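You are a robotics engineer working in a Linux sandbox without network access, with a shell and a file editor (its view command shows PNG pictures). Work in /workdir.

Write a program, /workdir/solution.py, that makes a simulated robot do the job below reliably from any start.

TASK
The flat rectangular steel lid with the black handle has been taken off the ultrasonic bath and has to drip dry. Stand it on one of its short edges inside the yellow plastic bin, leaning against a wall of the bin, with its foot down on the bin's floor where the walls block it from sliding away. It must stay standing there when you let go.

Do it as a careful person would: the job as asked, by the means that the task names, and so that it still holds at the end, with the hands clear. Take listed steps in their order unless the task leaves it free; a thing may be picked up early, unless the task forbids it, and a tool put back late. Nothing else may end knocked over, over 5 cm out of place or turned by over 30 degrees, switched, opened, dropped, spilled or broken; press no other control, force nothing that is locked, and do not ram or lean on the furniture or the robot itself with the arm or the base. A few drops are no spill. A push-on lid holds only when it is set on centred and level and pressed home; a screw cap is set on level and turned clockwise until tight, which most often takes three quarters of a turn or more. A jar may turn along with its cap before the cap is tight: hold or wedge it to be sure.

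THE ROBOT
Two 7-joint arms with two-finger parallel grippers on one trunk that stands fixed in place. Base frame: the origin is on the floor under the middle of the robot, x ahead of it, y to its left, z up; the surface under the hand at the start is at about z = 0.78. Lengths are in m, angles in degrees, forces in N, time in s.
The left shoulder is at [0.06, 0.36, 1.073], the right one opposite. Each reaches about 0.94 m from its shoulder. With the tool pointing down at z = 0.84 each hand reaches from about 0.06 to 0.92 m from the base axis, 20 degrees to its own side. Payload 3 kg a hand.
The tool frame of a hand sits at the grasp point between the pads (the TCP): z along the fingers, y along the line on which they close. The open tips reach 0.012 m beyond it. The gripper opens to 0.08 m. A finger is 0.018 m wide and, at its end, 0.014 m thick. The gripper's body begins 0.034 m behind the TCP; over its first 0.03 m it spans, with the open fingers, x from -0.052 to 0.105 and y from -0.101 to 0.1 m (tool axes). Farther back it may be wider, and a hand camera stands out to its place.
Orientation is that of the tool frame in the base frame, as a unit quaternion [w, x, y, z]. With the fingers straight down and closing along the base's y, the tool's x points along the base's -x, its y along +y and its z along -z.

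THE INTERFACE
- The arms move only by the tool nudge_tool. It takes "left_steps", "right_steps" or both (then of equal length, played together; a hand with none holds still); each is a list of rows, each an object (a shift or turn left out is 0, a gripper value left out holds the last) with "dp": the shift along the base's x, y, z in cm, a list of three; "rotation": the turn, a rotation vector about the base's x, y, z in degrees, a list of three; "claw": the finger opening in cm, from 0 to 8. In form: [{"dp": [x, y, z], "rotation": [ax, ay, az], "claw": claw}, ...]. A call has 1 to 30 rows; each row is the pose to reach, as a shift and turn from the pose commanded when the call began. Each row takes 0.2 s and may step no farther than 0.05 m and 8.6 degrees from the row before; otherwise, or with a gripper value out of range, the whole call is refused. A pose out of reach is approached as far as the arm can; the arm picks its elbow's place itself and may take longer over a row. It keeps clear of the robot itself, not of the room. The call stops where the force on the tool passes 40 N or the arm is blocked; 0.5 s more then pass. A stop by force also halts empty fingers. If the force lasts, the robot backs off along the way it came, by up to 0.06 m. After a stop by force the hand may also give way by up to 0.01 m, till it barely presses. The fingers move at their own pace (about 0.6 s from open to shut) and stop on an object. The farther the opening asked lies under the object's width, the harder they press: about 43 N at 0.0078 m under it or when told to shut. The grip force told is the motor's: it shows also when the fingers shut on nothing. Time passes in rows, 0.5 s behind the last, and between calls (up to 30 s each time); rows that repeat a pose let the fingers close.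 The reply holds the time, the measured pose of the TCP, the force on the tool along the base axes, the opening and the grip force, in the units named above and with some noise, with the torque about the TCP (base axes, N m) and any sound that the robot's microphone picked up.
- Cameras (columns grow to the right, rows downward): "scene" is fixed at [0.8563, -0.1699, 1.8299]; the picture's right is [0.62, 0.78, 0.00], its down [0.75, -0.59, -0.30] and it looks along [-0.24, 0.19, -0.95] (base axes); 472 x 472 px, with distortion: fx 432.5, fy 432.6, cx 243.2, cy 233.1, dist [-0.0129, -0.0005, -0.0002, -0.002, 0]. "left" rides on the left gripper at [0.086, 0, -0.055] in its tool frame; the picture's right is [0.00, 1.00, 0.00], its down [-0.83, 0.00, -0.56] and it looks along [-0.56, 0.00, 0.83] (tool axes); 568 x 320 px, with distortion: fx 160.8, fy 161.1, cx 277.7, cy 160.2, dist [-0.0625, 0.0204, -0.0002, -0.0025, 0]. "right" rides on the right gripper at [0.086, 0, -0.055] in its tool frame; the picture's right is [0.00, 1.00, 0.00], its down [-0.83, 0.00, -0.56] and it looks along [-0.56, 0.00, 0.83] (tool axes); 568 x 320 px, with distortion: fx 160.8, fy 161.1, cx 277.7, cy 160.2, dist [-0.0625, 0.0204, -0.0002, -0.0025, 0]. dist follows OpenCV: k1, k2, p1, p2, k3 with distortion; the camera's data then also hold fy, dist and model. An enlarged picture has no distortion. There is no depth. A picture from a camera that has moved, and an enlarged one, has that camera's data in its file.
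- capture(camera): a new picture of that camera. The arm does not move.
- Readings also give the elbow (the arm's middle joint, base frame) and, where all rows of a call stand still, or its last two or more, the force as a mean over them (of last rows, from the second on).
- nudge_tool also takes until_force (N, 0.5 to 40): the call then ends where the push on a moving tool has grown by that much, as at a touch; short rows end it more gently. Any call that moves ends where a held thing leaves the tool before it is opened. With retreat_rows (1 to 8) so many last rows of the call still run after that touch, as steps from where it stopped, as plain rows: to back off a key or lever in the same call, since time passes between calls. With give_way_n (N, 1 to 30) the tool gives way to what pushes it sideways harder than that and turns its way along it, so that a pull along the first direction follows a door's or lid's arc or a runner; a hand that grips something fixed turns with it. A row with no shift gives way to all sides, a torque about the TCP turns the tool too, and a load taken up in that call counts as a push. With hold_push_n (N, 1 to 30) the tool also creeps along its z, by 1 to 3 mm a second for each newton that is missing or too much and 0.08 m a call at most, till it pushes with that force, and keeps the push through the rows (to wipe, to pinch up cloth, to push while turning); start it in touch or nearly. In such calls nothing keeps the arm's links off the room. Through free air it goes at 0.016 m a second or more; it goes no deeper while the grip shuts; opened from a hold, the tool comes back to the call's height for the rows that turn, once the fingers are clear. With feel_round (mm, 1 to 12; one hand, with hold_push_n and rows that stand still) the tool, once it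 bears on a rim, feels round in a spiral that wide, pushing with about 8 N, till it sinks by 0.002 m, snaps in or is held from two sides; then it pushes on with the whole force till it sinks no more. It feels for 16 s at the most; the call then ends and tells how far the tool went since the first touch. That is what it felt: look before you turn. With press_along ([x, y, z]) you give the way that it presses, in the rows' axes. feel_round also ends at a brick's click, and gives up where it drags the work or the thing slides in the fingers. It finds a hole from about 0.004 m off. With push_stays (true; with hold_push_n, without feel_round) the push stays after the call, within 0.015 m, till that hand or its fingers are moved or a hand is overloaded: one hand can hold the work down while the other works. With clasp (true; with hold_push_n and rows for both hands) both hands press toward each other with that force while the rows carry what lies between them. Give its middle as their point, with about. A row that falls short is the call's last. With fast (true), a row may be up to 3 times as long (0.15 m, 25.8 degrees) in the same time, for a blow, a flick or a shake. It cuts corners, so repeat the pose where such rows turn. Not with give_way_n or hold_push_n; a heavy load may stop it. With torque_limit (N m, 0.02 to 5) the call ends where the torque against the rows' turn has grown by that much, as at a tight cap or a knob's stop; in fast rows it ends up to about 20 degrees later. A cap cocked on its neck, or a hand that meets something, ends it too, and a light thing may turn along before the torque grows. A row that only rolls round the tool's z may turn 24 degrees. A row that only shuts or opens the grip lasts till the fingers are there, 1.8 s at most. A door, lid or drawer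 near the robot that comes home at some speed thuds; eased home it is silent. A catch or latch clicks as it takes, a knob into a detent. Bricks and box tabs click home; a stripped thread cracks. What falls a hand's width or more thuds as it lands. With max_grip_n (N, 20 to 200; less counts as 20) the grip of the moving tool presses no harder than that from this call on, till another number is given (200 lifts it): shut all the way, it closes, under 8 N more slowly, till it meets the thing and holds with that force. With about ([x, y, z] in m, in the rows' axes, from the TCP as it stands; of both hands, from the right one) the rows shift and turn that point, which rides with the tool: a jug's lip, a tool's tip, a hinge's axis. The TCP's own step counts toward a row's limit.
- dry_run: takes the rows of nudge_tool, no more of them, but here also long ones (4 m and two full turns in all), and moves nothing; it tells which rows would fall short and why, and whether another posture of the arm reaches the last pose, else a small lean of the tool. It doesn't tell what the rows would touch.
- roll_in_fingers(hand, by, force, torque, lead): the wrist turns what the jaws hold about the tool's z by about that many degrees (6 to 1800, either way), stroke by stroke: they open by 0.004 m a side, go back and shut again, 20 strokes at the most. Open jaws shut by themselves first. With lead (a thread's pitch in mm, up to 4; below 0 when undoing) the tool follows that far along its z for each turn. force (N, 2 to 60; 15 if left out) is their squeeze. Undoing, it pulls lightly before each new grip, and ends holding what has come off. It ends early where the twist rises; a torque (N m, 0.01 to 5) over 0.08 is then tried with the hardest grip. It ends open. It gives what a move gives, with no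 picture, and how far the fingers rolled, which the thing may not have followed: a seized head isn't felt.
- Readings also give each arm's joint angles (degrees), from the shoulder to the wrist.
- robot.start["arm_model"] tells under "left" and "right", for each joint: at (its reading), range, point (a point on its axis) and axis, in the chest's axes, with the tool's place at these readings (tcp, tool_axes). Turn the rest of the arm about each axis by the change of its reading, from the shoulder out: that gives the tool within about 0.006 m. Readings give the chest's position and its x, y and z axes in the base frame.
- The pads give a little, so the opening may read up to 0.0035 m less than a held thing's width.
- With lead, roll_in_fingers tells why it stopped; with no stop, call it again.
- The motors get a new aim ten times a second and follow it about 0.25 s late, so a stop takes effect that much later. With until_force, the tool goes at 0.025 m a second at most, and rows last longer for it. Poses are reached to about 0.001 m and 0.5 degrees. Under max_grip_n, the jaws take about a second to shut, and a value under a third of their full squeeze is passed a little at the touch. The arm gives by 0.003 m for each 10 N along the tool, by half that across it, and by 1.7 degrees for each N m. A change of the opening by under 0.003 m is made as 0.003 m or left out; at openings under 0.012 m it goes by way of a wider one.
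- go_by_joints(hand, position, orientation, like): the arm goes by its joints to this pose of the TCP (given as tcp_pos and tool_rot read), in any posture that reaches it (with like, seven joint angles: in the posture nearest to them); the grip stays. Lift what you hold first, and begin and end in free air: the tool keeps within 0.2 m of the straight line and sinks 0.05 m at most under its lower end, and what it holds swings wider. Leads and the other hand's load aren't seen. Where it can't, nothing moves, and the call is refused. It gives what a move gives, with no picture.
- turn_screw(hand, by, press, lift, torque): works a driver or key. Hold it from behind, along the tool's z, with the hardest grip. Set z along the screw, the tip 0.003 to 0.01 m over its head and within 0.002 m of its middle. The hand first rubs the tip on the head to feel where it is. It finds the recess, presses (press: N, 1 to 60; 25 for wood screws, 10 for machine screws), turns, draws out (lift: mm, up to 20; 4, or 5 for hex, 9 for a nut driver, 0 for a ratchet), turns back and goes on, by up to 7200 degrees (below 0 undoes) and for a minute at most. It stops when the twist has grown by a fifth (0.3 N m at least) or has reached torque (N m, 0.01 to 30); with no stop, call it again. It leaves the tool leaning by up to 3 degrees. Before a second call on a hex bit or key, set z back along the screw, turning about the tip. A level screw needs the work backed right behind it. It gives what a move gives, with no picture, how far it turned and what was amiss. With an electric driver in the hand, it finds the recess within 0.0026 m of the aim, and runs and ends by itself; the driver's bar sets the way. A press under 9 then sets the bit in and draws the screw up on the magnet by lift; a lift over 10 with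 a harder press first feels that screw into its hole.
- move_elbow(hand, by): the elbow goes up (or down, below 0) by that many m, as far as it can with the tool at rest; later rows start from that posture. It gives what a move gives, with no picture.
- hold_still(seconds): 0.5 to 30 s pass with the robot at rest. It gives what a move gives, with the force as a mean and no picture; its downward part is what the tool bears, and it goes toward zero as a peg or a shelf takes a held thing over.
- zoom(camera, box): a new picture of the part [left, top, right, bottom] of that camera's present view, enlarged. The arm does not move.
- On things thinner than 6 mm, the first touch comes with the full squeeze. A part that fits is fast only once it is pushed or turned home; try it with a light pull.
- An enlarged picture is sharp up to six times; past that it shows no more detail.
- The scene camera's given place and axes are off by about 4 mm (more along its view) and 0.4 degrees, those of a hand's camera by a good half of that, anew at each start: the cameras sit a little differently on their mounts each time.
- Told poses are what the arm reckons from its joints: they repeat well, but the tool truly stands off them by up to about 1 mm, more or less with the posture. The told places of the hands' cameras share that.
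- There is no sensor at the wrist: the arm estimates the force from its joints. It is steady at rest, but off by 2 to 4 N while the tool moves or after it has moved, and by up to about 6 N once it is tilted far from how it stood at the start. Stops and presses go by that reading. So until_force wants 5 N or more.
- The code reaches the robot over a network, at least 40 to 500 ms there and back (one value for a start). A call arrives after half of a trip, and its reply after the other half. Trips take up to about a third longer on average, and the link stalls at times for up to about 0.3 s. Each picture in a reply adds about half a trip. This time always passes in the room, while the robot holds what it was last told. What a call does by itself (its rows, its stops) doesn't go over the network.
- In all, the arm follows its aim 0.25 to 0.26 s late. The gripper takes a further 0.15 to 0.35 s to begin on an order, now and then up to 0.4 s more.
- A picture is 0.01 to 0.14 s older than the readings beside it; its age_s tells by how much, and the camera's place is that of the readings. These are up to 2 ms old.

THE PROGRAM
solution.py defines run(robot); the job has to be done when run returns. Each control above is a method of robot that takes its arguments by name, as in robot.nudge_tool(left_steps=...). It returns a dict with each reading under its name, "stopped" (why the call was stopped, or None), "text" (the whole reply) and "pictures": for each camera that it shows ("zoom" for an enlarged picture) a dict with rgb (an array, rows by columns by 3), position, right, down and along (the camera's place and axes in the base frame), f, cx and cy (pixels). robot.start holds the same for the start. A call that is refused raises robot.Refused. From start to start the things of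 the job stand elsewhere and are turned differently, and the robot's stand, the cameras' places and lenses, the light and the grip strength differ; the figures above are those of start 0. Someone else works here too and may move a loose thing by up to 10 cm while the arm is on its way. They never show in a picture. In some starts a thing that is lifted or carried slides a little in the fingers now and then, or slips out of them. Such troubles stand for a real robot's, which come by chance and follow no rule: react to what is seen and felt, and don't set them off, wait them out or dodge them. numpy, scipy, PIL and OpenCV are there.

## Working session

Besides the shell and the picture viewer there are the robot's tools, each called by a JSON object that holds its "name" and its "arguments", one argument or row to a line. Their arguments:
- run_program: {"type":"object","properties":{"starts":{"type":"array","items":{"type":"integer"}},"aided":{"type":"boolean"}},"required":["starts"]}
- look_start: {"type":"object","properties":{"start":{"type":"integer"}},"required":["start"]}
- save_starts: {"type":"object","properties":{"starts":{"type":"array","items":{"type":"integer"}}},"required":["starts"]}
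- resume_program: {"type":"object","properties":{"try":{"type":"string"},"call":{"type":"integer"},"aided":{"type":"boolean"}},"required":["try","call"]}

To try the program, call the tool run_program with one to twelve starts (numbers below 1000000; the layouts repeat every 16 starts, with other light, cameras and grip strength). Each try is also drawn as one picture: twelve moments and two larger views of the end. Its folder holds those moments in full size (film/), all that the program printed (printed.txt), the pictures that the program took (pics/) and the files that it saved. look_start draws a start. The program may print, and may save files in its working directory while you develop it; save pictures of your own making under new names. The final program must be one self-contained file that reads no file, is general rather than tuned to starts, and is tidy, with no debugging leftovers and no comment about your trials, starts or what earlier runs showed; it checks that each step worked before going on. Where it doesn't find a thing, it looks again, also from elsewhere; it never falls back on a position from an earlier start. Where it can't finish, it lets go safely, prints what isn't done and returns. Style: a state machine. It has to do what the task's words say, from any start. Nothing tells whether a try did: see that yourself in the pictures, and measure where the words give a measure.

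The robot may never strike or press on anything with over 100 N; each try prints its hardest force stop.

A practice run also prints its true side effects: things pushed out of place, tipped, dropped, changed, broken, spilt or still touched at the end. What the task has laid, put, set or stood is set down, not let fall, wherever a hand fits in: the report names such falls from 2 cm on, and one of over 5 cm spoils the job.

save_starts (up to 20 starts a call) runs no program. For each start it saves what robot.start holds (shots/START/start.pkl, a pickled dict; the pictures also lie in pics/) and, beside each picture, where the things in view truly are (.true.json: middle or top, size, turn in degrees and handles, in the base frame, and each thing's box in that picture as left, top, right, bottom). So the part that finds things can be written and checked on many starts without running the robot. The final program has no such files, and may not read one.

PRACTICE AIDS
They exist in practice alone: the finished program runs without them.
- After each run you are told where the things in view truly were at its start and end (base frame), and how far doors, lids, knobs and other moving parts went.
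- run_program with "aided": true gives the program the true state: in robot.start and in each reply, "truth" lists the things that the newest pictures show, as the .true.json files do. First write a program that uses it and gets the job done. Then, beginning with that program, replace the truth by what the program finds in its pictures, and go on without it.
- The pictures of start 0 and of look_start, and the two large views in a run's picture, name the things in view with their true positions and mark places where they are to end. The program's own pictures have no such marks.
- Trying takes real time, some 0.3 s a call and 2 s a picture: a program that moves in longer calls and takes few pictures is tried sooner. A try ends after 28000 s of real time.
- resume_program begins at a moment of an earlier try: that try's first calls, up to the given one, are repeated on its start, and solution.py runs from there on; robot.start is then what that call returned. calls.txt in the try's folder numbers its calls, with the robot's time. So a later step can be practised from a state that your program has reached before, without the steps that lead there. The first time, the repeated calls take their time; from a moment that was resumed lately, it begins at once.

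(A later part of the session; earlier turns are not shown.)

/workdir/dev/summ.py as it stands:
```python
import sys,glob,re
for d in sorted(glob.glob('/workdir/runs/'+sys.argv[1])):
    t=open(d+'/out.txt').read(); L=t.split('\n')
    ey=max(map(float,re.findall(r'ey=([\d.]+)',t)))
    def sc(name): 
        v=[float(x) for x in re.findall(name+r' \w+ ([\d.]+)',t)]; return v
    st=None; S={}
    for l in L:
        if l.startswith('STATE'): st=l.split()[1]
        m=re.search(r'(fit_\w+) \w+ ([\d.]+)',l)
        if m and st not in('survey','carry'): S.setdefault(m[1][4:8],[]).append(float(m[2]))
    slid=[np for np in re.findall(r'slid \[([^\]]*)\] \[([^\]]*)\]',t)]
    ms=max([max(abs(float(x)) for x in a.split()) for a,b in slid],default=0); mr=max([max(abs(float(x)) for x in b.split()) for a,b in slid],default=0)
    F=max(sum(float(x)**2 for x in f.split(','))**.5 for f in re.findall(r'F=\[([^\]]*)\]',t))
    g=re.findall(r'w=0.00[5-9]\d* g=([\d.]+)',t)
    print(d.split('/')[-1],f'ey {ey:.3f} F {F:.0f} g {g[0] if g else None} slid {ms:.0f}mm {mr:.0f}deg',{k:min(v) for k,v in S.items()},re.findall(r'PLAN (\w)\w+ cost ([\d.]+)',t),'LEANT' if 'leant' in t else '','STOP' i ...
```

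{"name": "run_program", "arguments": {
  "starts": [4,13,11,2],
  "aided": true
}}

```text
start 4: the program ran to its end; ended at 98 s after 68 calls; force stops 0; side effects: none; picture: runs/023_start4/film.png
truly, at the start (base frame, m): bath lid middle [0.742, 0.259, 0.796], turned -96.0 degrees; parts bin middle [0.808, -0.105, 0.842], turned -111.0 degrees
truly, at the end (base frame, m): bath lid middle [0.847, -0.122, 0.915], turned -156.0 degrees; parts bin middle [0.815, -0.105, 0.842], turned -112.0 degrees; valve spring middle [0.722, -0.282, 0.805], turned -90.0 degrees; valve spring middle [0.722, -0.324, 0.805], turned -50.0 degrees; valve spring middle [0.722, -0.366, 0.805], turned -10.0 degrees; valve spring middle [0.722, -0.408, 0.805], turned 30.0 degrees
truly, parts that move: tester probe slides from 0 (shut) to 110 (open) mm: 0 at the start, 0 to 0 on the way, 0 at the end; air valve lever turns from 0 (shut) to 90 (open) degrees: 0 at the start, 0 to 0 on the way, 0 at the end; measure button slides from 0 (shut) to 4 (open) mm: -0 at the start, -0 to -0 on the way, -0 at the end; air pressure selector turns from -45 (shut) to 45 (open) degrees: 45 at the start, 45 to 45 on the way, 45 at the end; blow-off hood turns from 0 (shut) to 105 (open) degrees: -0 at the start, -0 to -0 on the way, -0 at the end; blow-off stop button slides from 0 (shut) to 4 (open) mm: -0 at the start, -0 to -0 on the way, -0 at the end; blow-off start button slides from 0 (shut) to 4 (open) mm: -0 at the start, -0 to -0 on the way, -0 at the end
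Done: the lid stands in the bin.

start 13: the program ran to its end; ended at 145 s after 90 calls; force stops 0; side effects: none; picture: runs/023_start13/film.png
truly, at the start (base frame, m): bath lid middle [0.791, 0.061, 0.796], turned -4.0 degrees; parts bin middle [0.833, -0.168, 0.842], turned 76.0 degrees; valve spring middle [0.744, -0.38, 0.805], turned -90.0 degrees; valve spring middle [0.744, -0.422, 0.805], turned -50.0 degrees
truly, at the end (base frame, m): bath lid middle [0.872, -0.181, 0.915], turned 30.0 degrees; parts bin middle [0.84, -0.167, 0.842], turned 73.0 degrees; valve spring middle [0.744, -0.38, 0.805], turned -90.0 degrees
truly, parts that move: air pressure selector turns from -45 (shut) to 45 (open) degrees: 45 at the start, 45 to 45 on the way, 45 at the end; air valve lever turns from 0 (shut) to 90 (open) degrees: 0 at the start, 0 to 0 on the way, 0 at the end; tester probe slides from 0 (shut) to 110 (open) mm: 0 at the start, 0 to 0 on the way, 0 at the end; measure button slides from 0 (shut) to 4 (open) mm: -0 at the start, -0 to -0 on the way, -0 at the end; blow-off hood turns from 0 (shut) to 105 (open) degrees: -0 at the start, -0 to -0 on the way, -0 at the end; blow-off stop button slides from 0 (shut) to 4 (open) mm: -0 at the start, -0 to -0 on the way, -0 at the end; blow-off start button slides from 0 (shut) to 4 (open) mm: -0 at the start, -0 to -0 on the way, -0 at the end
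Setback in lift: the left hand did not arrive: stopped in row 8 (left hand): the held thin | Done: the lid stands in the bin.

start 11: the program ran to its end; ended at 96 s after 68 calls; force stops 0; side effects: none; picture: runs/023_start11/film.png
truly, at the start (base frame, m): bath lid middle [0.803, 0.274, 0.796], turned -60.0 degrees; parts bin middle [0.924, -0.033, 0.842], turned -132.0 degrees; valve spring middle [0.772, -0.279, 0.805], turned -90.0 degrees; valve spring middle [0.772, -0.321, 0.805], turned -50.0 degrees; engine valve middle [0.83, -0.279, 0.835], turned -90.0 degrees; engine valve middle [0.83, -0.321, 0.835], turned -90.0 degrees; valve spring middle [0.772, -0.363, 0.805], turned -10.0 degrees; engine valve middle [0.83, -0.363, 0.835], turned -90.0 degrees; valve spring middle [0.772, -0.405, 0.805], turned 30.0 degrees; long steel tray middle [0.8, -0.379, 0.791], turned -90.0 degrees
truly, at the end (base frame, m): bath lid middle [0.881, -0.006, 0.915], turned -87.0 degrees; parts bin middle [0.91, -0.024, 0.842], turned -130.0 degrees
truly, parts that move: measure button slides from 0 (shut) to 4 (open) mm: -0 at the start, -0 to -0 on the way, -0 at the end; tester probe slides from 0 (shut) to 110 (open) mm: 0 at the start, 0 to 0 on the way, 0 at the end; air valve lever turns from 0 (shut) to 90 (open) degrees: 0 at the start, 0 to 0 on the way, 0 at the end; air pressure selector turns from -45 (shut) to 45 (open) degrees: 45 at the start, 45 to 45 on the way, 45 at the end; blow-off hood turns from 0 (shut) to 105 (open) degrees: -0 at the start, -0 to -0 on the way, -0 at the end
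Done: the lid stands in the bin.

start 2: the program ran to its end; ended at 123 s after 68 calls; force stops 0; side effects: none; picture: runs/023_start2/film.png
truly, at the start (base frame, m): bath lid middle [0.895, 0.192, 0.796], turned -6.0 degrees; parts bin middle [0.854, -0.095, 0.842], turned 76.0 degrees
truly, at the end (base frame, m): bath lid middle [0.899, -0.104, 0.915], turned -60.0 degrees; parts bin middle [0.864, -0.101, 0.842], turned 78.0 degrees; valve spring middle [0.67, -0.33, 0.805], turned -90.0 degrees; valve spring middle [0.67, -0.372, 0.805], turned -50.0 degrees; valve spring middle [0.67, -0.414, 0.805], turned -10.0 degrees; engine valve middle [0.728, -0.33, 0.835], turned -90.0 degrees; engine valve middle [0.728, -0.372, 0.835], turned -90.0 degrees; valve spring middle [0.67, -0.456, 0.805], turned 30.0 degrees; engine valve middle [0.728, -0.414, 0.835], turned -90.0 degrees
truly, parts that move: air valve lever turns from 0 (shut) to 90 (open) degrees: 0 at the start, 0 to 0 on the way, 0 at the end; tester probe slides from 0 (shut) to 110 (open) mm: 0 at the start, 0 to 0 on the way, 0 at the end; air pressure selector turns from -45 (shut) to 45 (open) degrees: 45 at the start, 45 to 45 on the way, 45 at the end; measure button slides from 0 (shut) to 4 (open) mm: -0 at the start, -0 to -0 on the way, -0 at the end; blow-off hood turns from 0 (shut) to 105 (open) degrees: -0 at the start, -0 to -0 on the way, -0 at the end; blow-off stop button slides from 0 (shut) to 4 (open) mm: -0 at the start, -0 to -0 on the way, -0 at the end; blow-off start button slides from 0 (shut) to 4 (open) mm: -0 at the start, -0 to -0 on the way, -0 at the end
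Done: the lid stands in the bin.
```

```bash
cd /workdir; python dev/summ.py '023_*'; grep -h WATCH runs/023_*/out.txt
```

```text
023_start11 ey 0.346 F 5 g 41.2 slid 5mm 1deg {'lyin': 0.86, 'held': 0.74, 'bin': 0.85, 'lid': 0.83} [('l', '4.47')]   
023_start13 ey 0.322 F 4 g 36.1 slid 8mm 4deg {'lyin': 0.86, 'held': 0.69, 'bin': 0.79, 'lid': 0.82} [('l', '3.17'), ('l', '3.32')]   
023_start2 ey 0.308 F 3 g 36.5 slid 6mm 1deg {'lyin': 0.82, 'held': 0.75, 'bin': 0.7, 'lid': 0.85} [('l', '5.16')]   
023_start4 ey 0.356 F 3 g 23.9 slid 4mm 1deg {'lyin': 0.86, 'held': 0.78, 'bin': 0.73, 'lid': 0.84} [('l', '2.05')]   
WATCH held (-1, -1) tilt 76 yaw 47.0 c [4.0, -34.0, 136.0] want [4.0, -37.0, 135.0] bin [0.91, -0.024] -130.0 0 foot 0.784
WATCH free (-1, -1) tilt 76 yaw 43.0 c [5.0, -34.0, 135.0] want [4.0, -37.0, 135.0] bin [0.91, -0.024] -130.0 0 foot 0.784
WATCH later (-1, -1) tilt 76 yaw 43.0 c [5.0, -34.0, 135.0] want [4.0, -37.0, 135.0] bin [0.91, -0.024] -130.0 0 foot 0.784
WATCH held (-1, 1) tilt 76 yaw -43.0 c [-4.0, -36.0, 135.0] want [4.0, 37.0, 135.0] bin [0.84, -0.167] 73.0 0 foot 0.784
WATCH free (-1, 1) tilt 76 yaw -43.0 c [-4.0, -35.0, 135.0] want [4.0, 37.0, 135.0] bin [0.84, -0.167] 73.0 0 foot 0.784
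WATCH later (-1, 1) tilt 76 yaw -43.0 c [-4.0, -35.0, 135.0] want [4.0, 37.0, 135.0] bin [0.84, -0.167] 73.0 0 foot 0.784
WATCH held (-1, -1) tilt 76 yaw 46.0 c [5.0, -35.0, 135.0] want [4.0, -37.0, 135.0] bin [0.864, -0.101] 77.0 0 foot 0.784
WATCH free (-1, -1) tilt 76 yaw 42.0 c [4.0, -35.0, 135.0] want [4.0, -37.0, 135.0] bin [0.864, -0.101] 78.0 0 foot 0.784
WATCH later (-1, -1) tilt 76 yaw 42.0 c [4.0, -35.0, 135.0] want [4.0, -37.0, 135.0] bin [0.864, -0.101] 78.0 0 foot 0.784
WATCH held (-1, 1) tilt 77 yaw -44.0 c [4.0, 36.0, 135.0] want [4.0, 37.0, 135.0] bin [0.815, -0.105] -112.0 0 foot 0.784
WATCH free (-1, 1) tilt 76 yaw -44.0 c [4.0, 36.0, 135.0] want [4.0, 37.0, 135.0] bin [0.815, -0.105] -112.0 0 foot 0.784
WATCH later (-1, 1) tilt 76 yaw -44.0 c [4.0, 36.0, 135.0] want [4.0, 37.0, 135.0] bin [0.815, -0.105] -112.0 0 foot 0.784
```

```bash
cd /workdir; for s in 11; do echo == $s; awk '/STATE lower/{c++} c==1' runs/023_start$s/out.txt | grep -v 'zoom\|capture\|WATCH' | sed 's/ q=.*\] / /' | cut -c1-150 | head -24; done
```

```text
== 11
STATE lower
    #43 fit_held_lid slr 0.78 0.75/0.75/0.84 [0.908, -0.037, 1.06] hd -95 sl 79.2 slid [ 0.1 -0.2 -2.6] [0.3 0.5 0.6] ERR [-3.2  0.4 -2.1] -1.3
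    #43 fit_bin slr 0.86 0.89/0.84 [0.918, -0.034, 0.78] hd -132 sl 0.0  ERR [-6.1 -1.2  0.5] 0.5
  #44 nudge_tool t=55.9 right n=2 p=[0.8434, -0.0488, 1.1675] F=[2.3, -0.5, -4.1] w=0.0059 g=40.9   
    #47 fit_held_lid slr 0.75 0.71/0.74/0.82 [0.909, -0.041, 1.064] hd -99 sl 80.0 slid [-5.1 -0.  -2.1] [-0.1 -0.1 -0.2] ERR [-2.1 -0.4  2.1] -1.5
    #47 fit_bin slr 0.85 0.91/0.80 [0.917, -0.035, 0.78] hd -132 sl 0.0  ERR [-6.9 -2.4  0.5] 0.2
  #48 nudge_tool t=63.5 right n=11 p=[0.8421, -0.0489, 1.0315] F=[0.3, 0.2, -3.6] w=0.0059 g=41.3   
    #51 fit_held_lid slr 0.78 0.71/0.79/0.85 [0.91, -0.04, 0.922] hd -101 sl 80.0 slid [4.2 0.  4.5] [-0.2 -0.1 -0.1] ERR [-0.1 -0.6 -3.4] -2.7
    #51 fit_bin slr 0.92 0.91/0.92 [0.918, -0.031, 0.78] hd -132 sl 0.0  ERR [-6.4  1.9  0.5] 0.3
  #52 nudge_tool t=67.7 right n=10 p=[0.8196, -0.0466, 1.0291] F=[3.0, 1.0, -2.3] w=0.0059 g=40.6   
STATE touch_down
  #53 nudge_tool t=71.1 right n=17 p=[0.8188, -0.0469, 1.0184] F=[0.9, 0.5, 0.2] w=0.0059 g=40.7   stopped in row 13 (right hand): the force on the to
    #56 fit_held_lid slr 0.82 0.78/0.77/0.91 [0.879, -0.017, 0.91] hd -85 sl 76.1 slid [ 0.8  0.3 -1.8] [0.5 0.1 0. ] ERR [-2.2  0.5 -2.9] -1.7
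    #56 fit_bin slr 0.90 0.91/0.89 [0.905, -0.022, 0.78] hd -130 sl 0.0  ERR [-5.4  1.5  0.5] -0.3
STATE release
  #58 nudge_tool t=74.4 right n=2 p=[0.8191, -0.0464, 1.018] F=[1.0, 1.1, -0.5] w=0.0549 g=0.1   
  #59 nudge_tool t=76.3 right n=6 p=[0.7593, -0.0594, 1.0515] F=[0.3, 0.0, -0.8] w=0.0549 g=0.1   
  #60 nudge_tool t=77.9 right n=4 p=[0.7593, -0.0587, 1.1306] F=[1.1, 0.2, -2.0] w=0.0549 g=0.1   
  #61 go_by_joints t=80.7 right n=0 p=[0.4984, -0.2796, 1.1633] F=[0.7, 0.9, -2.5] w=0.0549 g=0.1  
STATE check
  #63 hold_still t=83.8   
    #66 fit_lid slr 0.83 0.80/0.77/0.91 [0.877, -0.018, 0.911] hd -88 sl 75.6  ERR [-4.9  0.1 -1.1] -0.8
    #66 fit_bin slr 0.91 0.92/0.91 [0.904, -0.024, 0.78] hd -130 sl 0.0  ERR [-6.  -0.2  0.5] -0.4
  #67 hold_still t=95.6   
```

```bash
cd /workdir && ls && wc -l src/*.py && cat src/a_head.py src/b_arm.py
```

```text
dev
pics
runs
shots
solution.py
src
src_v1
src_v2
start0
  103 src/a_head.py
  129 src/b_arm.py
  271 src/c_plan.py
  125 src/d_view.py
  377 src/e_fit.py
  136 src/f_robot.py
  315 src/g_job.py
 1456 total
"""Stand the bath lid on a short edge in the yellow bin.

The lid is wider than the bin, so its foot goes along one long wall and its back rests on the
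opposite one.  One hand lifts it by the handle and hands it to the other, which pinches its top
edge and so stays outside the bin while it sets the lid down.

Frames.  Lid: origin in the middle of the plate, x along its length toward the end that will be
on top, z toward the handle.  Bin: origin under its middle, x across it, y toward its back wall.
"""
from collections import namedtuple
from itertools import product

import cv2
import numpy as np
from scipy import ndimage
from scipy.spatial.transform import Rotation

HANDS = ("left", "right")
OTHER = {"left": "right", "right": "left"}

BENCH_Z = 0.78
LOW_THINGS_Z = 0.91            # the bin and the loose things on the bench stay under this height
LOW_DEPTH = 0.34               # farther back than this from the bench's front edge stand tall machines

SHELF_X, SHELF_Y = 0.42, 0.495  # shelves stand at the robot's left, behind this x and beyond this y

LID_HALF = np.array([0.131, 0.084, 0.003])
LID_BEVEL = 0.0005
BAR_HEIGHT, BAR_HALF, BAR_RADIUS, BAR_BEND = 0.024, 0.041, 0.004, 0.010

BIN_HEIGHT, BIN_FLOOR, BIN_LIP = 0.125, 0.004, 0.069
BIN_RIM_HALF = np.array([0.0738, 0.1172])
BIN_BASE_HALF = np.array([0.0688, 0.1120])
BIN_INSIDE = np.array([0.071, 0.1135])      # from the middle to the inner faces of the walls

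X, Y, Z = np.eye(3)


# ---------------------------------------------------------------- poses

def unit(vectors):
    return vectors / np.maximum(np.linalg.norm(vectors, axis=-1, keepdims=True), 1e-9)


def dot(first, second):
    return np.sum(first * second, axis=-1)


def shift(x=0.0, y=0.0, z=0.0):
    pose = np.eye(4)
    pose[:3, 3] = x, y, z
    return pose


def turn(axis, degrees):
    pose = np.eye(4)
    pose[:3, :3] = Rotation.from_rotvec(axis * np.radians(degrees)).as_matrix()
    return pose


def inverse(pose):
    return np.linalg.inv(pose)


def apply(pose, points):
    """Points (m, 3) of a frame, for one pose or a stack of poses."""
    return points @ np.swapaxes(pose[..., :3, :3], -1, -2) + pose[..., None, :3, 3]


def turn_between(first, second):
    """Rotation vectors, in base axes, that take the first orientations to the second."""
    change = second[..., :3, :3] @ np.swapaxes(first[..., :3, :3], -1, -2)
    return Rotation.from_matrix(change.reshape(-1, 3, 3)).as_rotvec().reshape(change.shape[:-1])


def apart(first, second):
    """Distance in m and angle in degrees between poses."""
    return (np.linalg.norm(second[..., :3, 3] - first[..., :3, 3], axis=-1),
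            np.degrees(np.linalg.norm(turn_between(first, second), axis=-1)))


def blend(first, second, part):
    """The poses that lie this part of the way along straight moves."""
    first, second = np.broadcast_arrays(first, second)
    step = Rotation.from_rotvec(part * turn_between(first, second).reshape(-1, 3)).as_matrix()
    pose = first + part * (second - first)
    pose[..., :3, :3] = step.reshape(pose.shape[:-2] + (3, 3)) @ first[..., :3, :3]
    return pose


def heading(pose):
    return np.degrees(np.arctan2(pose[1, 0], pose[0, 0]))


def slope(lid):
    return np.degrees(np.arcsin(np.clip(lid[2, 0], -1, 1)))


def box_distance(points, half):
    """Signed distance from points to a box about the origin."""
    out = np.abs(points) - half
    return np.linalg.norm(np.maximum(out, 0), axis=-1) + np.minimum(out.max(axis=-1), 0)


# ---------------------------------------------------------------- arms

# Joint angles at which the hands wait, high over the bench's edge; the left elbow is tucked in.
REST = {"left": (-26, -23, 23, 123, 9, 79, -5), "right": (6, -20, 4, 126, 1, 75, 9)}
TUCKED_Y = 0.28
SWEEP_PARTS = 10

# Balls (x, y, z, radius) in the tool frame that cover the gripper's body, its camera and the wrist.
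HAND_BALLS = np.array(
    [(0, y, -0.064, 0.032) for y in (-0.075, -0.038, 0, 0.038, 0.075)]
    + [(0.086, 0, -0.062, 0.026), (0.05, 0, -0.09, 0.025), (-0.028, 0, -0.07, 0.026),
       (0, 0, -0.125, 0.05), (0, 0, -0.175, 0.055), (0, 0, -0.235, 0.055)])
# Balls on the forearm: how far from the elbow to the wrist, how far along the axis of the nearer one, radius.
FOREARM_BALLS = np.array([(0, 0.06, 0.058), (0, -0.06, 0.058), (0.25, 0, 0.075), (0.5, 0, 0.075), (0.75, 0, 0.075),
                          (1, 0.06, 0.065), (1, -0.06, 0.065)])
BALL_RADII = np.concatenate([HAND_BALLS[:, 3], FOREARM_BALLS[:, 2]])


def finger_balls(opening):
    return np.array([(0, side * (opening / 2 + out), z, radius) for side in (1, -1)
                     for out, z, radius in ((0.007, 0.004, 0.012), (0.011, -0.012, 0.013), (0.016, -0.028, 0.016))])


Track = namedtuple("Track", "joints cost balls")


class Arm:
    """Kinematics of one arm, for many postures at once."""

    def __init__(self, start, hand):
        model = start["arm_model"][hand]
        axes, origin = np.array(start["chest axes"]), np.array(start["chest position"])
        self.at = np.radians(model["at"])
        self.low, self.high = np.radians(model["range"]).T
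        self.points = np.array(model["point"]) @ axes + origin
        self.axes = np.array(model["axis"]) @ axes
        self.axes /= np.linalg.norm(self.axes, axis=1, keepdims=True)
        self.crosses = np.cross(np.eye(3), self.axes[:, None])
        self.tool = shift(*(np.array(model["tcp"]) @ axes + origin))
        self.tool[:3, :3] = Rotation.from_matrix((np.array(model["tool_axes"]) @ axes).T).as_matrix()
        self.shoulder = self.points[0]
        self.last_joint = apply(inverse(self.tool), self.points[6:])[0]
        self.wrist_offset = np.linalg.norm(self.points[6] - self.points[5])
        self.span = (np.linalg.norm(self.points[3] - self.points[1])
                     + np.linalg.norm(self.points[5] - self.points[3]))
        self.rest = np.radians(REST[hand])
        self.parked = self.forward(self.rest[None])[0][0]

    def forward(self, joints):
        """Tool poses, and a point and the axis of each joint."""
        pose = np.tile(np.eye(4), (len(joints), 1, 1))
        link = pose.copy()
        points, axes = [], []
        for point, axis, cross, angle in zip(self.points, self.axes, self.crosses, (joints - self.at).T):
            points.append(pose[:, :3, :3] @ point + pose[:, :3, 3])
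            axes.append(pose[:, :3, :3] @ axis)
            angle = angle[:, None, None]
            link[:, :3, :3] = np.eye(3) + np.sin(angle) * cross + (1 - np.cos(angle)) * (cross @ cross)
            link[:, :3, 3] = point - link[:, :3, :3] @ point
            pose = pose @ link
        return pose @ self.tool, np.stack(points, 1), np.stack(axes, 1)

    def balls(self, joints):
        tool, points, axes = self.forward(joints)
        part, aside = FOREARM_BALLS[:, :1], FOREARM_BALLS[:, 1:2]
        forearm = (1 - part) * (points[:, 3:4] + aside * axes[:, 3:4]) + part * (points[:, 5:6] + aside * axes[:, 5:6])
        return np.concatenate([apply(tool, HAND_BALLS[:, :3]), forearm], axis=1)

    def may_reach(self, tools):
        """A quick test: could the wrist lie near enough to the shoulder?"""
        joint = apply(tools, self.last_joint[None])[:, 0] - self.shoulder
        along = np.abs(np.sum(joint * tools[:, :3, 2], axis=1))
        across = np.sqrt(np.sum(joint ** 2, axis=1) - along ** 2) - self.wrist_offset
        return np.hypot(along, across) < self.span

    def step(self, joints, goal, tuck=False):
        """One damped step toward the goals.  The spare freedom eases the joints, and may tuck the elbow in."""
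        tool, points, axes = self.forward(joints)
        error = np.hstack([goal[:, :3, 3] - tool[:, :3, 3], 0.3 * turn_between(tool, goal)])
        columns = np.concatenate([np.cross(axes, tool[:, None, :3, 3] - points), 0.3 * axes], axis=2)
        jacobian = np.swapaxes(columns, 1, 2)
        relief = 0.25 * (np.maximum(self.low + 0.45 - joints, 0) - np.maximum(joints - self.high + 0.45, 0))
        if tuck:
            outward = np.cross(axes[:, :3], points[:, 3:4] - points[:, :3])[..., 1]
            relief[:, :3] -= 30 * np.clip(points[:, 3, 1:2] - TUCKED_Y, 0, 0.04) * outward
        error -= (jacobian @ relief[..., None])[..., 0]
        weights = np.linalg.solve(jacobian @ columns + 2e-4 * np.eye(6), error[..., None])
        change = (columns @ weights)[..., 0] + relief
        change /= np.maximum(np.abs(change).max(axis=1, keepdims=True) / 0.35, 1)
        return np.clip(joints + change, self.low, self.high)

    def strain(self, joints, goal):
        """A cost that grows near the ends of the joints and of the reach, and is endless off the goal."""
        tool, points, _ = self.forward(joints)
        distance, angle = apart(tool, goal)
        room = np.degrees(np.minimum(joints - self.low, self.high - joints).min(axis=1))
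        slack = self.span - np.linalg.norm(points[:, 5] - self.shoulder, axis=1)
        strain = np.maximum(1 - room / 20, 0) ** 2 + np.maximum(1 - slack / 0.03, 0) ** 2
        return np.where((distance > 0.003) | (angle > 1.5) | (strain > 0.7), np.inf, 3 * strain)

    def postures(self, joints, goal, parts, tuck=False):
        """The postures along straight tool moves, each with its aim."""
        joints = np.broadcast_to(joints, (len(goal), 7))
        first = self.forward(joints)[0]
        for part in np.arange(1, parts + 1) / parts:
            aim = blend(first, goal, part)
            for _ in range(4):
                joints = self.step(joints, aim, tuck)
            yield joints, aim

    def follow(self, joints, goal, parts=6):
        """Straight tool moves, in which the arm finds its own posture."""
        postures, aims = zip(*self.postures(joints, goal, parts))
        return Track(postures[-1], np.max(list(map(self.strain, postures, aims)), axis=0),
                     np.stack(list(map(self.balls, postures)), axis=1))

    def sweep(self, first, last):
        """The arm's balls as it goes by its joints from the first postures to the last."""
        parts = np.arange(1, SWEEP_PARTS + 1) / SWEEP_PARTS
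        return np.stack([self.balls(first + part * (last - first)) for part in parts], axis=1)

    def swing(self, joints, goal):
        """Moves by the joints, to postures with the elbow tucked in."""
        last = list(self.postures(joints, goal, 6, tuck=True))[-1][0]
        for _ in range(3):
            last = self.step(last, goal)
        return Track(last, self.strain(last, goal), self.sweep(joints, last))
```

```bash
cd /workdir && cat src/c_plan.py
```

```text
# ---------------------------------------------------------------- planning

TOOL_DOWN = turn(Y, 180)
STAND_OFF = shift(z=-0.07)     # tool poses begin and end this far back along the fingers
CARRY_Z = 0.925                # the lid's lowest edge while it is carried
DRAG_LENGTH = 0.09
END_FOR_END = turn(Z, 180)
BIN_CORNERS = list(product((1, -1), repeat=2))
CLEAR_Z = 1.13                 # an empty hand rises this high before it goes home

# skew: between the lid's foot and the bin's long walls; gaps: from its corners to the long wall and the end wall
# height: of the foot over the bin's floor
Stance = namedtuple("Stance", "skew slope gaps height")
OVER_BIN = Stance(33, 80, (0.014, 0.025), CARRY_Z - BENCH_Z)
LOW_IN_BIN = Stance(33, 80, (0.014, 0.025), 0.014)
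SEATED = Stance(45.5, 76, (-0.0015, -0.006), 0.009)       # the light bin yields, so that both walls come to touch
STANDING = Stance(44, 76, (0.0, 0.0), 0.0)
SLID_DOWN = Stance(0, 41, (0.0, 0.012), 0.0)              # the whole foot lies against the long wall

LID_POINTS = np.array([(x, y, -1) for x in np.linspace(-1, 1, 7) for y in (-1, 0, 1)]) * LID_HALF

# tool: the tool's pose in the lid's frame
Grip = namedtuple("Grip", "tool cost")
# joints: the giver's, with the lid lifted
Picking = namedtuple("Picking", "lid grip joints cost")
# approach, placing: the taker's balls on those ways
Taking = namedtuple("Taking", "pinch approach placing cost")
# The giver lifts the lid with the grip and brings it to the meeting pose, where the other hand pinches it.
Plan = namedtuple("Plan", "giver lid grip meeting pinch cost")
# first, last: tool poses with the fingertips on the plate
Drag = namedtuple("Drag", "hand first last cost")


def handle_grips():
    """Grips on the handle's bar, leaning along it (pitch) or across it (roll) for more reach."""
    return [Grip(shift(z=BAR_HEIGHT - 0.002) @ turn(X, roll) @ turn(Y, pitch) @ turn(Z, spin) @ TOOL_DOWN,
                 0.8 * (pitch / 30) ** 2 + 3 * (roll / 20) ** 2)
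            for pitch, roll, spin in product((0, 12, -12, 24, -24, 34, -34), (0, 10, -10, 20, -20), (0, 180))]


def edge_pinches():
    """Pinches of the plate at a top corner, from any direction, or in the middle of the top edge."""
    depth = 0.019
    places = [(0, angle) for angle in (0, 12, -12, 24, -24)] + [(corner, corner * angle) for corner in (1, -1) for angle in range(0, 91, 15)]
    return [Grip(shift(LID_HALF[0] - depth, corner * (LID_HALF[1] - depth)) @ turn(Z, angle) @ turn(Y, -90)
                 @ turn(Z, spin), 2.0 * abs(corner))
            for (corner, angle), spin in product(places, (90, -90))]


def across_corner(bin_pose, corner, stance):
    """The lid with its foot across a corner of the bin, leaning away from that corner."""
    skew, signs = np.radians(stance.skew), np.array(corner)
    x, y = signs * (BIN_INSIDE - stance.gaps - LID_HALF[1] * np.array([np.sin(skew), np.cos(skew)]))
    z = BIN_FLOOR + stance.height + 2 * LID_HALF[2] * np.cos(np.radians(stance.slope))
    toward = np.degrees(np.arctan2(-signs[1] * np.sin(skew), -signs[0] * np.cos(skew)))
    return bin_pose @ shift(x, y, z) @ turn(Z, toward) @ turn(Y, -stance.slope) @ shift(LID_HALF[0], 0, -LID_HALF[2])


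def leaning_way(bin_pose, corner):
    return np.array([across_corner(bin_pose, corner, stance) for stance in (OVER_BIN, LOW_IN_BIN, SEATED)])


def laid_flat(lid):
    return shift(*lid[:2, 3], BENCH_Z + LID_HALF[2]) @ turn(Z, heading(lid))


def raised(lid):
    return shift(z=max(CARRY_Z - apply(lid, LID_POINTS)[:, 2].min(), 0.0)) @ lid


def bin_gap(points, bin_pose):
    local = apply(inverse(bin_pose), points) - BIN_HEIGHT / 2 * Z
    return box_distance(local, np.append(BIN_RIM_HALF, BIN_HEIGHT / 2))


def lifted(lid, bin_pose):
    """The lid raised from where it lies, and drawn off the bin if it could catch on the rim."""
    near = bin_gap(apply(lid, LID_POINTS), bin_pose).min() < 0.03
    return shift(*(0.02 * near * unit(lid[:2, 3] - bin_pose[:2, 3]))) @ raised(lid)


def gap_cost(gap, least=0.004, ample=0.035):
    return np.where(gap < least, np.inf, 2 * np.maximum(1 - gap / ample, 0) ** 2)


def lid_gap(balls, lid):
    """Least gap between the balls (n, m, 3) of an arm and the lid with its handle."""
    local = apply(inverse(lid), balls)
    bar = box_distance(local - BAR_HEIGHT / 2 * Z, np.array([BAR_HALF, 0, BAR_HEIGHT / 2]) + BAR_RADIUS)
    return (np.minimum(box_distance(local, LID_HALF), bar) - BALL_RADII[:balls.shape[-2]]).min(axis=-1)


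def arms_gap(first, second):
    """Least gap between the balls of two arms, over all their moments."""
    between = first.reshape(-1, len(BALL_RADII), 1, 1, 3) - second.reshape(-1, len(BALL_RADII), 3)
    return (np.linalg.norm(between, axis=-1) - BALL_RADII[:, None, None] - BALL_RADII).min()


class Planner:
    """Chooses grips and poses that the arms can follow without touching anything."""

    def __init__(self, arms, joints, bin_pose, bench):
        self.arms, self.joints, self.bin, self.bench = arms, joints, bin_pose, bench

    def room_gap(self, points, radii):
        """Least gap from balls (n, ..., m, 3) to the bench, the shelves, the bin and the other things.

        The outlines of the other things are rough, so they make a way dear but never rule it out.
        """
        shelves = np.hypot(np.maximum(points[..., 0] - SHELF_X, 0), np.maximum(SHELF_Y - points[..., 1], 0))
        gap = np.minimum.reduce([bin_gap(points, self.bin), points[..., 2] - BENCH_Z, shelves]) - radii
        return np.minimum(gap, np.maximum(self.bench.gap(points) - radii, 0.008)).reshape(len(points), -1).min(axis=1)

    def carry_cost(self, first, last, holds):
        """What it costs that a carried lid comes near the tall things between these tool poses."""
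        lids = np.array([blend(first, last, part) @ inverse(holds) for part in np.linspace(0.1, 1, 6)])
        return gap_cost(self.bench.distances(apply(lids, LID_POINTS))[1].min(axis=(0, 2)) + 0.004, ample=0.05)

    def travel(self, hand, joints, goals, parts=5, holds=None):
        """Follow one straight move after the other, counting strain, nearness and turning."""
        arm, cost, extra, balls = self.arms[hand], 0.0, 0.0, []
        for goal in goals:
            joints = np.broadcast_to(joints, (len(goal), 7))
            first = arm.forward(joints)[0]
            extra = extra + 0.002 * apart(first, goal)[1]
            if holds is not None:
                extra = extra + self.carry_cost(first, goal, holds)
            joints, strain, swept = arm.follow(joints, goal, parts)
            cost = np.maximum(cost, strain + gap_cost(self.room_gap(swept, BALL_RADII)))
            balls.append(swept)
        return Track(joints, cost + extra, np.concatenate(balls, axis=1))

    def meetings(self, keep=150):
        """Poses of the lid at which it can change hands, and their costs: best is free bench all round beneath it."""
        flat = np.array([shift(self.bench.edge + depth, y, BENCH_Z + 0.01) @ turn(Z, yaw)
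                         for depth, y, yaw in product((0.08, 0.14), np.arange(-0.12, 0.27, 0.055), range(0, 360, 20))])
        ground = apply(flat, LID_POINTS)
        room = np.minimum(bin_gap(ground, self.bin), self.bench.distances(ground)[0]).min(axis=1)
        costs = (2.5 * np.maximum(1 - room / 0.04, 0).clip(0, 1.5) ** 2 + np.abs(flat[:, 1, 3] - self.bin[1, 3])
                 + 0.03 / (flat[:, 0, 3] - self.bench.edge))
        best = np.argsort(costs)[:keep]
        return np.array([raised(pose @ turn(Y, -30)) for pose in flat[best]]), costs[best]

    def side_cost(self, side):
        """The lid should lean over free bench and not toward the machines behind it."""
        rest = leaning_way(self.bin, side)[-1]
        room = self.bench.distances(apply(rest, LID_POINTS[-3:]))[0].min()
        return 8 * max(np.cos(np.radians(heading(rest))) - 0.2, 0) + gap_cost(room + 0.02)

    def placing(self, hand, joints, pinches, sides):
        """Carry the pinched lid into the bin, let go and draw back."""
        ways = {side: leaning_way(self.bin, side) for side in set(sides)}
        costs = {side: self.side_cost(side) for side in ways}
        tools = np.array([ways[side] for side in sides]) @ pinches[:, None]
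        carry = self.travel(hand, joints, [tools[:, 0]], 8, pinches)
        lower = self.travel(hand, carry.joints, [tools[:, 1], tools[:, 2], tools[:, 2] @ STAND_OFF], 2)
        cost = np.maximum(carry.cost, lower.cost) + [costs[side] for side in sides]
        return Track(lower.joints, cost, np.concatenate([carry.balls, lower.balls], axis=1))

    def best_side(self, hand, pinch):
        cost = self.placing(hand, self.joints[hand], np.array([pinch] * len(BIN_CORNERS)), BIN_CORNERS).cost
        return BIN_CORNERS[cost.argmin()] if np.isfinite(cost.min()) else None

    def approach(self, hand, goals):
        """Swing to stand off the first tool poses, then go straight to them and to the others."""
        come = self.arms[hand].swing(self.joints[hand], goals[0] @ STAND_OFF)
        track = self.travel(hand, come.joints, goals, 3)
        cost = np.maximum(come.cost + gap_cost(self.room_gap(come.balls, BALL_RADII)), track.cost)
        return Track(track.joints, cost + 0.15 * np.abs(come.joints - self.joints[hand]).max(axis=1),
                     np.concatenate([come.balls, track.balls], axis=1))

    def pickings(self, hand, lid, keep=10):
        """The easiest ways to take the lid by its handle and lift it."""
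        ways = list(product((lid, lid @ END_FOR_END), handle_grips()))
        tools = np.array([pose @ grip.tool for pose, grip in ways])
        track = self.approach(hand, [tools, lifted(lid, self.bin) @ inverse(lid) @ tools])
        cost = track.cost + [grip.cost for _, grip in ways]
        cost[lid_gap(apply(tools, HAND_BALLS[:, :3]), np.array([pose for pose, _ in ways])) < 0.002] = np.inf
        return [Picking(ways[i][0], ways[i][1].tool, track.joints[i], cost[i])
                for i in np.argsort(cost)[:keep] if np.isfinite(cost[i])]

    def usable_pinches(self):
        """Pinches and sides that leave the gripper clear of the lid and, at the end, of the room."""
        found = []
        for pinch, side in product(edge_pinches(), BIN_CORNERS):
            balls = apply(pinch.tool, HAND_BALLS[:, :3])[None]
            if lid_gap(balls, np.eye(4))[0] > 0.0:
                placed = apply(leaning_way(self.bin, side)[-1], balls)
                if np.isfinite(gap_cost(self.room_gap(placed, HAND_BALLS[:, 3])))[0]:
                    found.append((pinch, side))
        return found

    def takings(self, hand, meetings):
        """For each meeting pose, ways to pinch the lid there and to set it in the bin, cheapest first."""
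        ways = list(product(range(len(meetings)), self.usable_pinches()))
        where = np.array([index for index, _ in ways])
        pinches = np.array([pinch.tool for _, (pinch, _) in ways])
        sides = [side for _, (_, side) in ways]
        cost = np.array([pinch.cost for _, (pinch, _) in ways])
        tools = meetings[where] @ pinches
        rest = {side: leaning_way(self.bin, side)[-1] for side in BIN_CORNERS}
        rests = np.array([rest[side] for side in sides]) @ pinches
        arm = self.arms[hand]
        near = np.flatnonzero(arm.may_reach(tools) & arm.may_reach(rests) & (apart(tools, rests)[1] < 130))
        if not len(near):
            return {}
        come = self.approach(hand, [tools[near]])
        clear = np.min([lid_gap(come.balls[:, moment], meetings[where[near]]) for moment in range(SWEEP_PARTS)], axis=0)
        cost[near] += come.cost + gap_cost(clear, 0.02, 0.05)
        good = np.isfinite(cost[near])
        if not good.any():
            return {}
        near, approach = near[good], come.balls[good]
        place = self.placing(hand, come.joints[good], pinches[near], [sides[i] for i in near])
        total = cost[near] + place.cost
        found = {}
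        for i in np.argsort(total)[:np.isfinite(total).sum()]:
            found.setdefault(where[near[i]], []).append(Taking(pinches[near[i]], approach[i], place.balls[i], total[i]))
        return found

    def hand_over(self, giver, pickings):
        """The cheapest plan for a giver that has one of these pickings."""
        meetings, meeting_costs = self.meetings()
        takings = self.takings(OTHER[giver], meetings) if pickings else {}
        ways = list(product(pickings, takings))
        if not ways:
            return None
        where = [index for _, index in ways]
        grips = np.array([picking.grip for picking, _ in ways])
        tools = meetings[where] @ grips
        bring = self.travel(giver, np.array([picking.joints for picking, _ in ways]), [tools], 8, grips)
        leave = self.travel(giver, bring.joints, [tools @ STAND_OFF], 2)
        home = self.arms[giver].sweep(leave.joints, self.arms[giver].rest)
        costs = bring.cost + leave.cost / 2 + meeting_costs[where]
        options = sorted(((costs[i] + picking.cost + taking.cost, i, n) for i, (picking, index) in enumerate(ways)
                          for n, taking in enumerate(takings[index][:14]) if np.isfinite(costs[i])))
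        waiting = self.arms[OTHER[giver]].balls(self.joints[OTHER[giver]][None])
        best = None
        for cost, i, n in options[:1500]:
            if best and cost >= best.cost:
                break
            picking, index = ways[i]
            pinch, approach, placing, _ = takings[index][n]
            gap = min(arms_gap(bring.balls[i], waiting), arms_gap(approach, bring.balls[i, -1]),
                      arms_gap(np.concatenate([leave.balls[i], home[i]]), approach[-1]), arms_gap(placing, home[i, -1]))
            cost += gap_cost(gap, 0.02, 0.07) + gap_cost(lid_gap(home[i], meetings[index]).min())
            if np.isfinite(cost) and (best is None or cost < best.cost):
                best = Plan(giver, picking.lid, picking.grip, meetings[index], pinch, float(cost))
        return best

    def whole_job(self, lid):
        plans = [self.hand_over(hand, self.pickings(hand, lid)) for hand in HANDS]
        return min(filter(None, plans), key=lambda plan: plan.cost, default=None)

    def dragging(self, lid):
        """The easiest way to pull a far lid toward a shoulder with the fingertips on its plate, or None."""
        drags = []
        for hand, aside in product(HANDS, range(-45, 46, 15)):
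            x, y, _ = self.arms[hand].shoulder - lid[:3, 3]
            frame = shift(*lid[:3, 3]) @ turn(Z, np.degrees(np.arctan2(y, x)) + aside)
            out = np.min((LID_HALF[:2] - 0.025) / np.maximum(np.abs(frame[:3, 0] @ lid[:3, :2]), 1e-6))
            firsts = np.array([frame @ shift(out, 0, LID_HALF[2] + 0.018) @ turn(Z, -aside) @ turn(Y, pitch)
                               @ turn(Z, spin) @ TOOL_DOWN for pitch, spin in product((15, 25, 35, 45), (0, 180))])
            pull = shift(*(DRAG_LENGTH * frame[:3, 0]))
            swept = np.concatenate([apply(blend(lid, pull @ lid, part), LID_POINTS) for part in (0.5, 1)])
            room = np.minimum(bin_gap(swept, self.bin), np.maximum(self.bench.distances(swept)[0], 0.008)).min()
            costs = self.approach(hand, [firsts, pull @ firsts]).cost + gap_cost(room) + (aside / 45) ** 2
            drags += [Drag(hand, first, pull @ first, cost) for first, cost in zip(firsts, costs) if np.isfinite(cost)]
        return min(drags, key=lambda drag: drag.cost, default=None)
```

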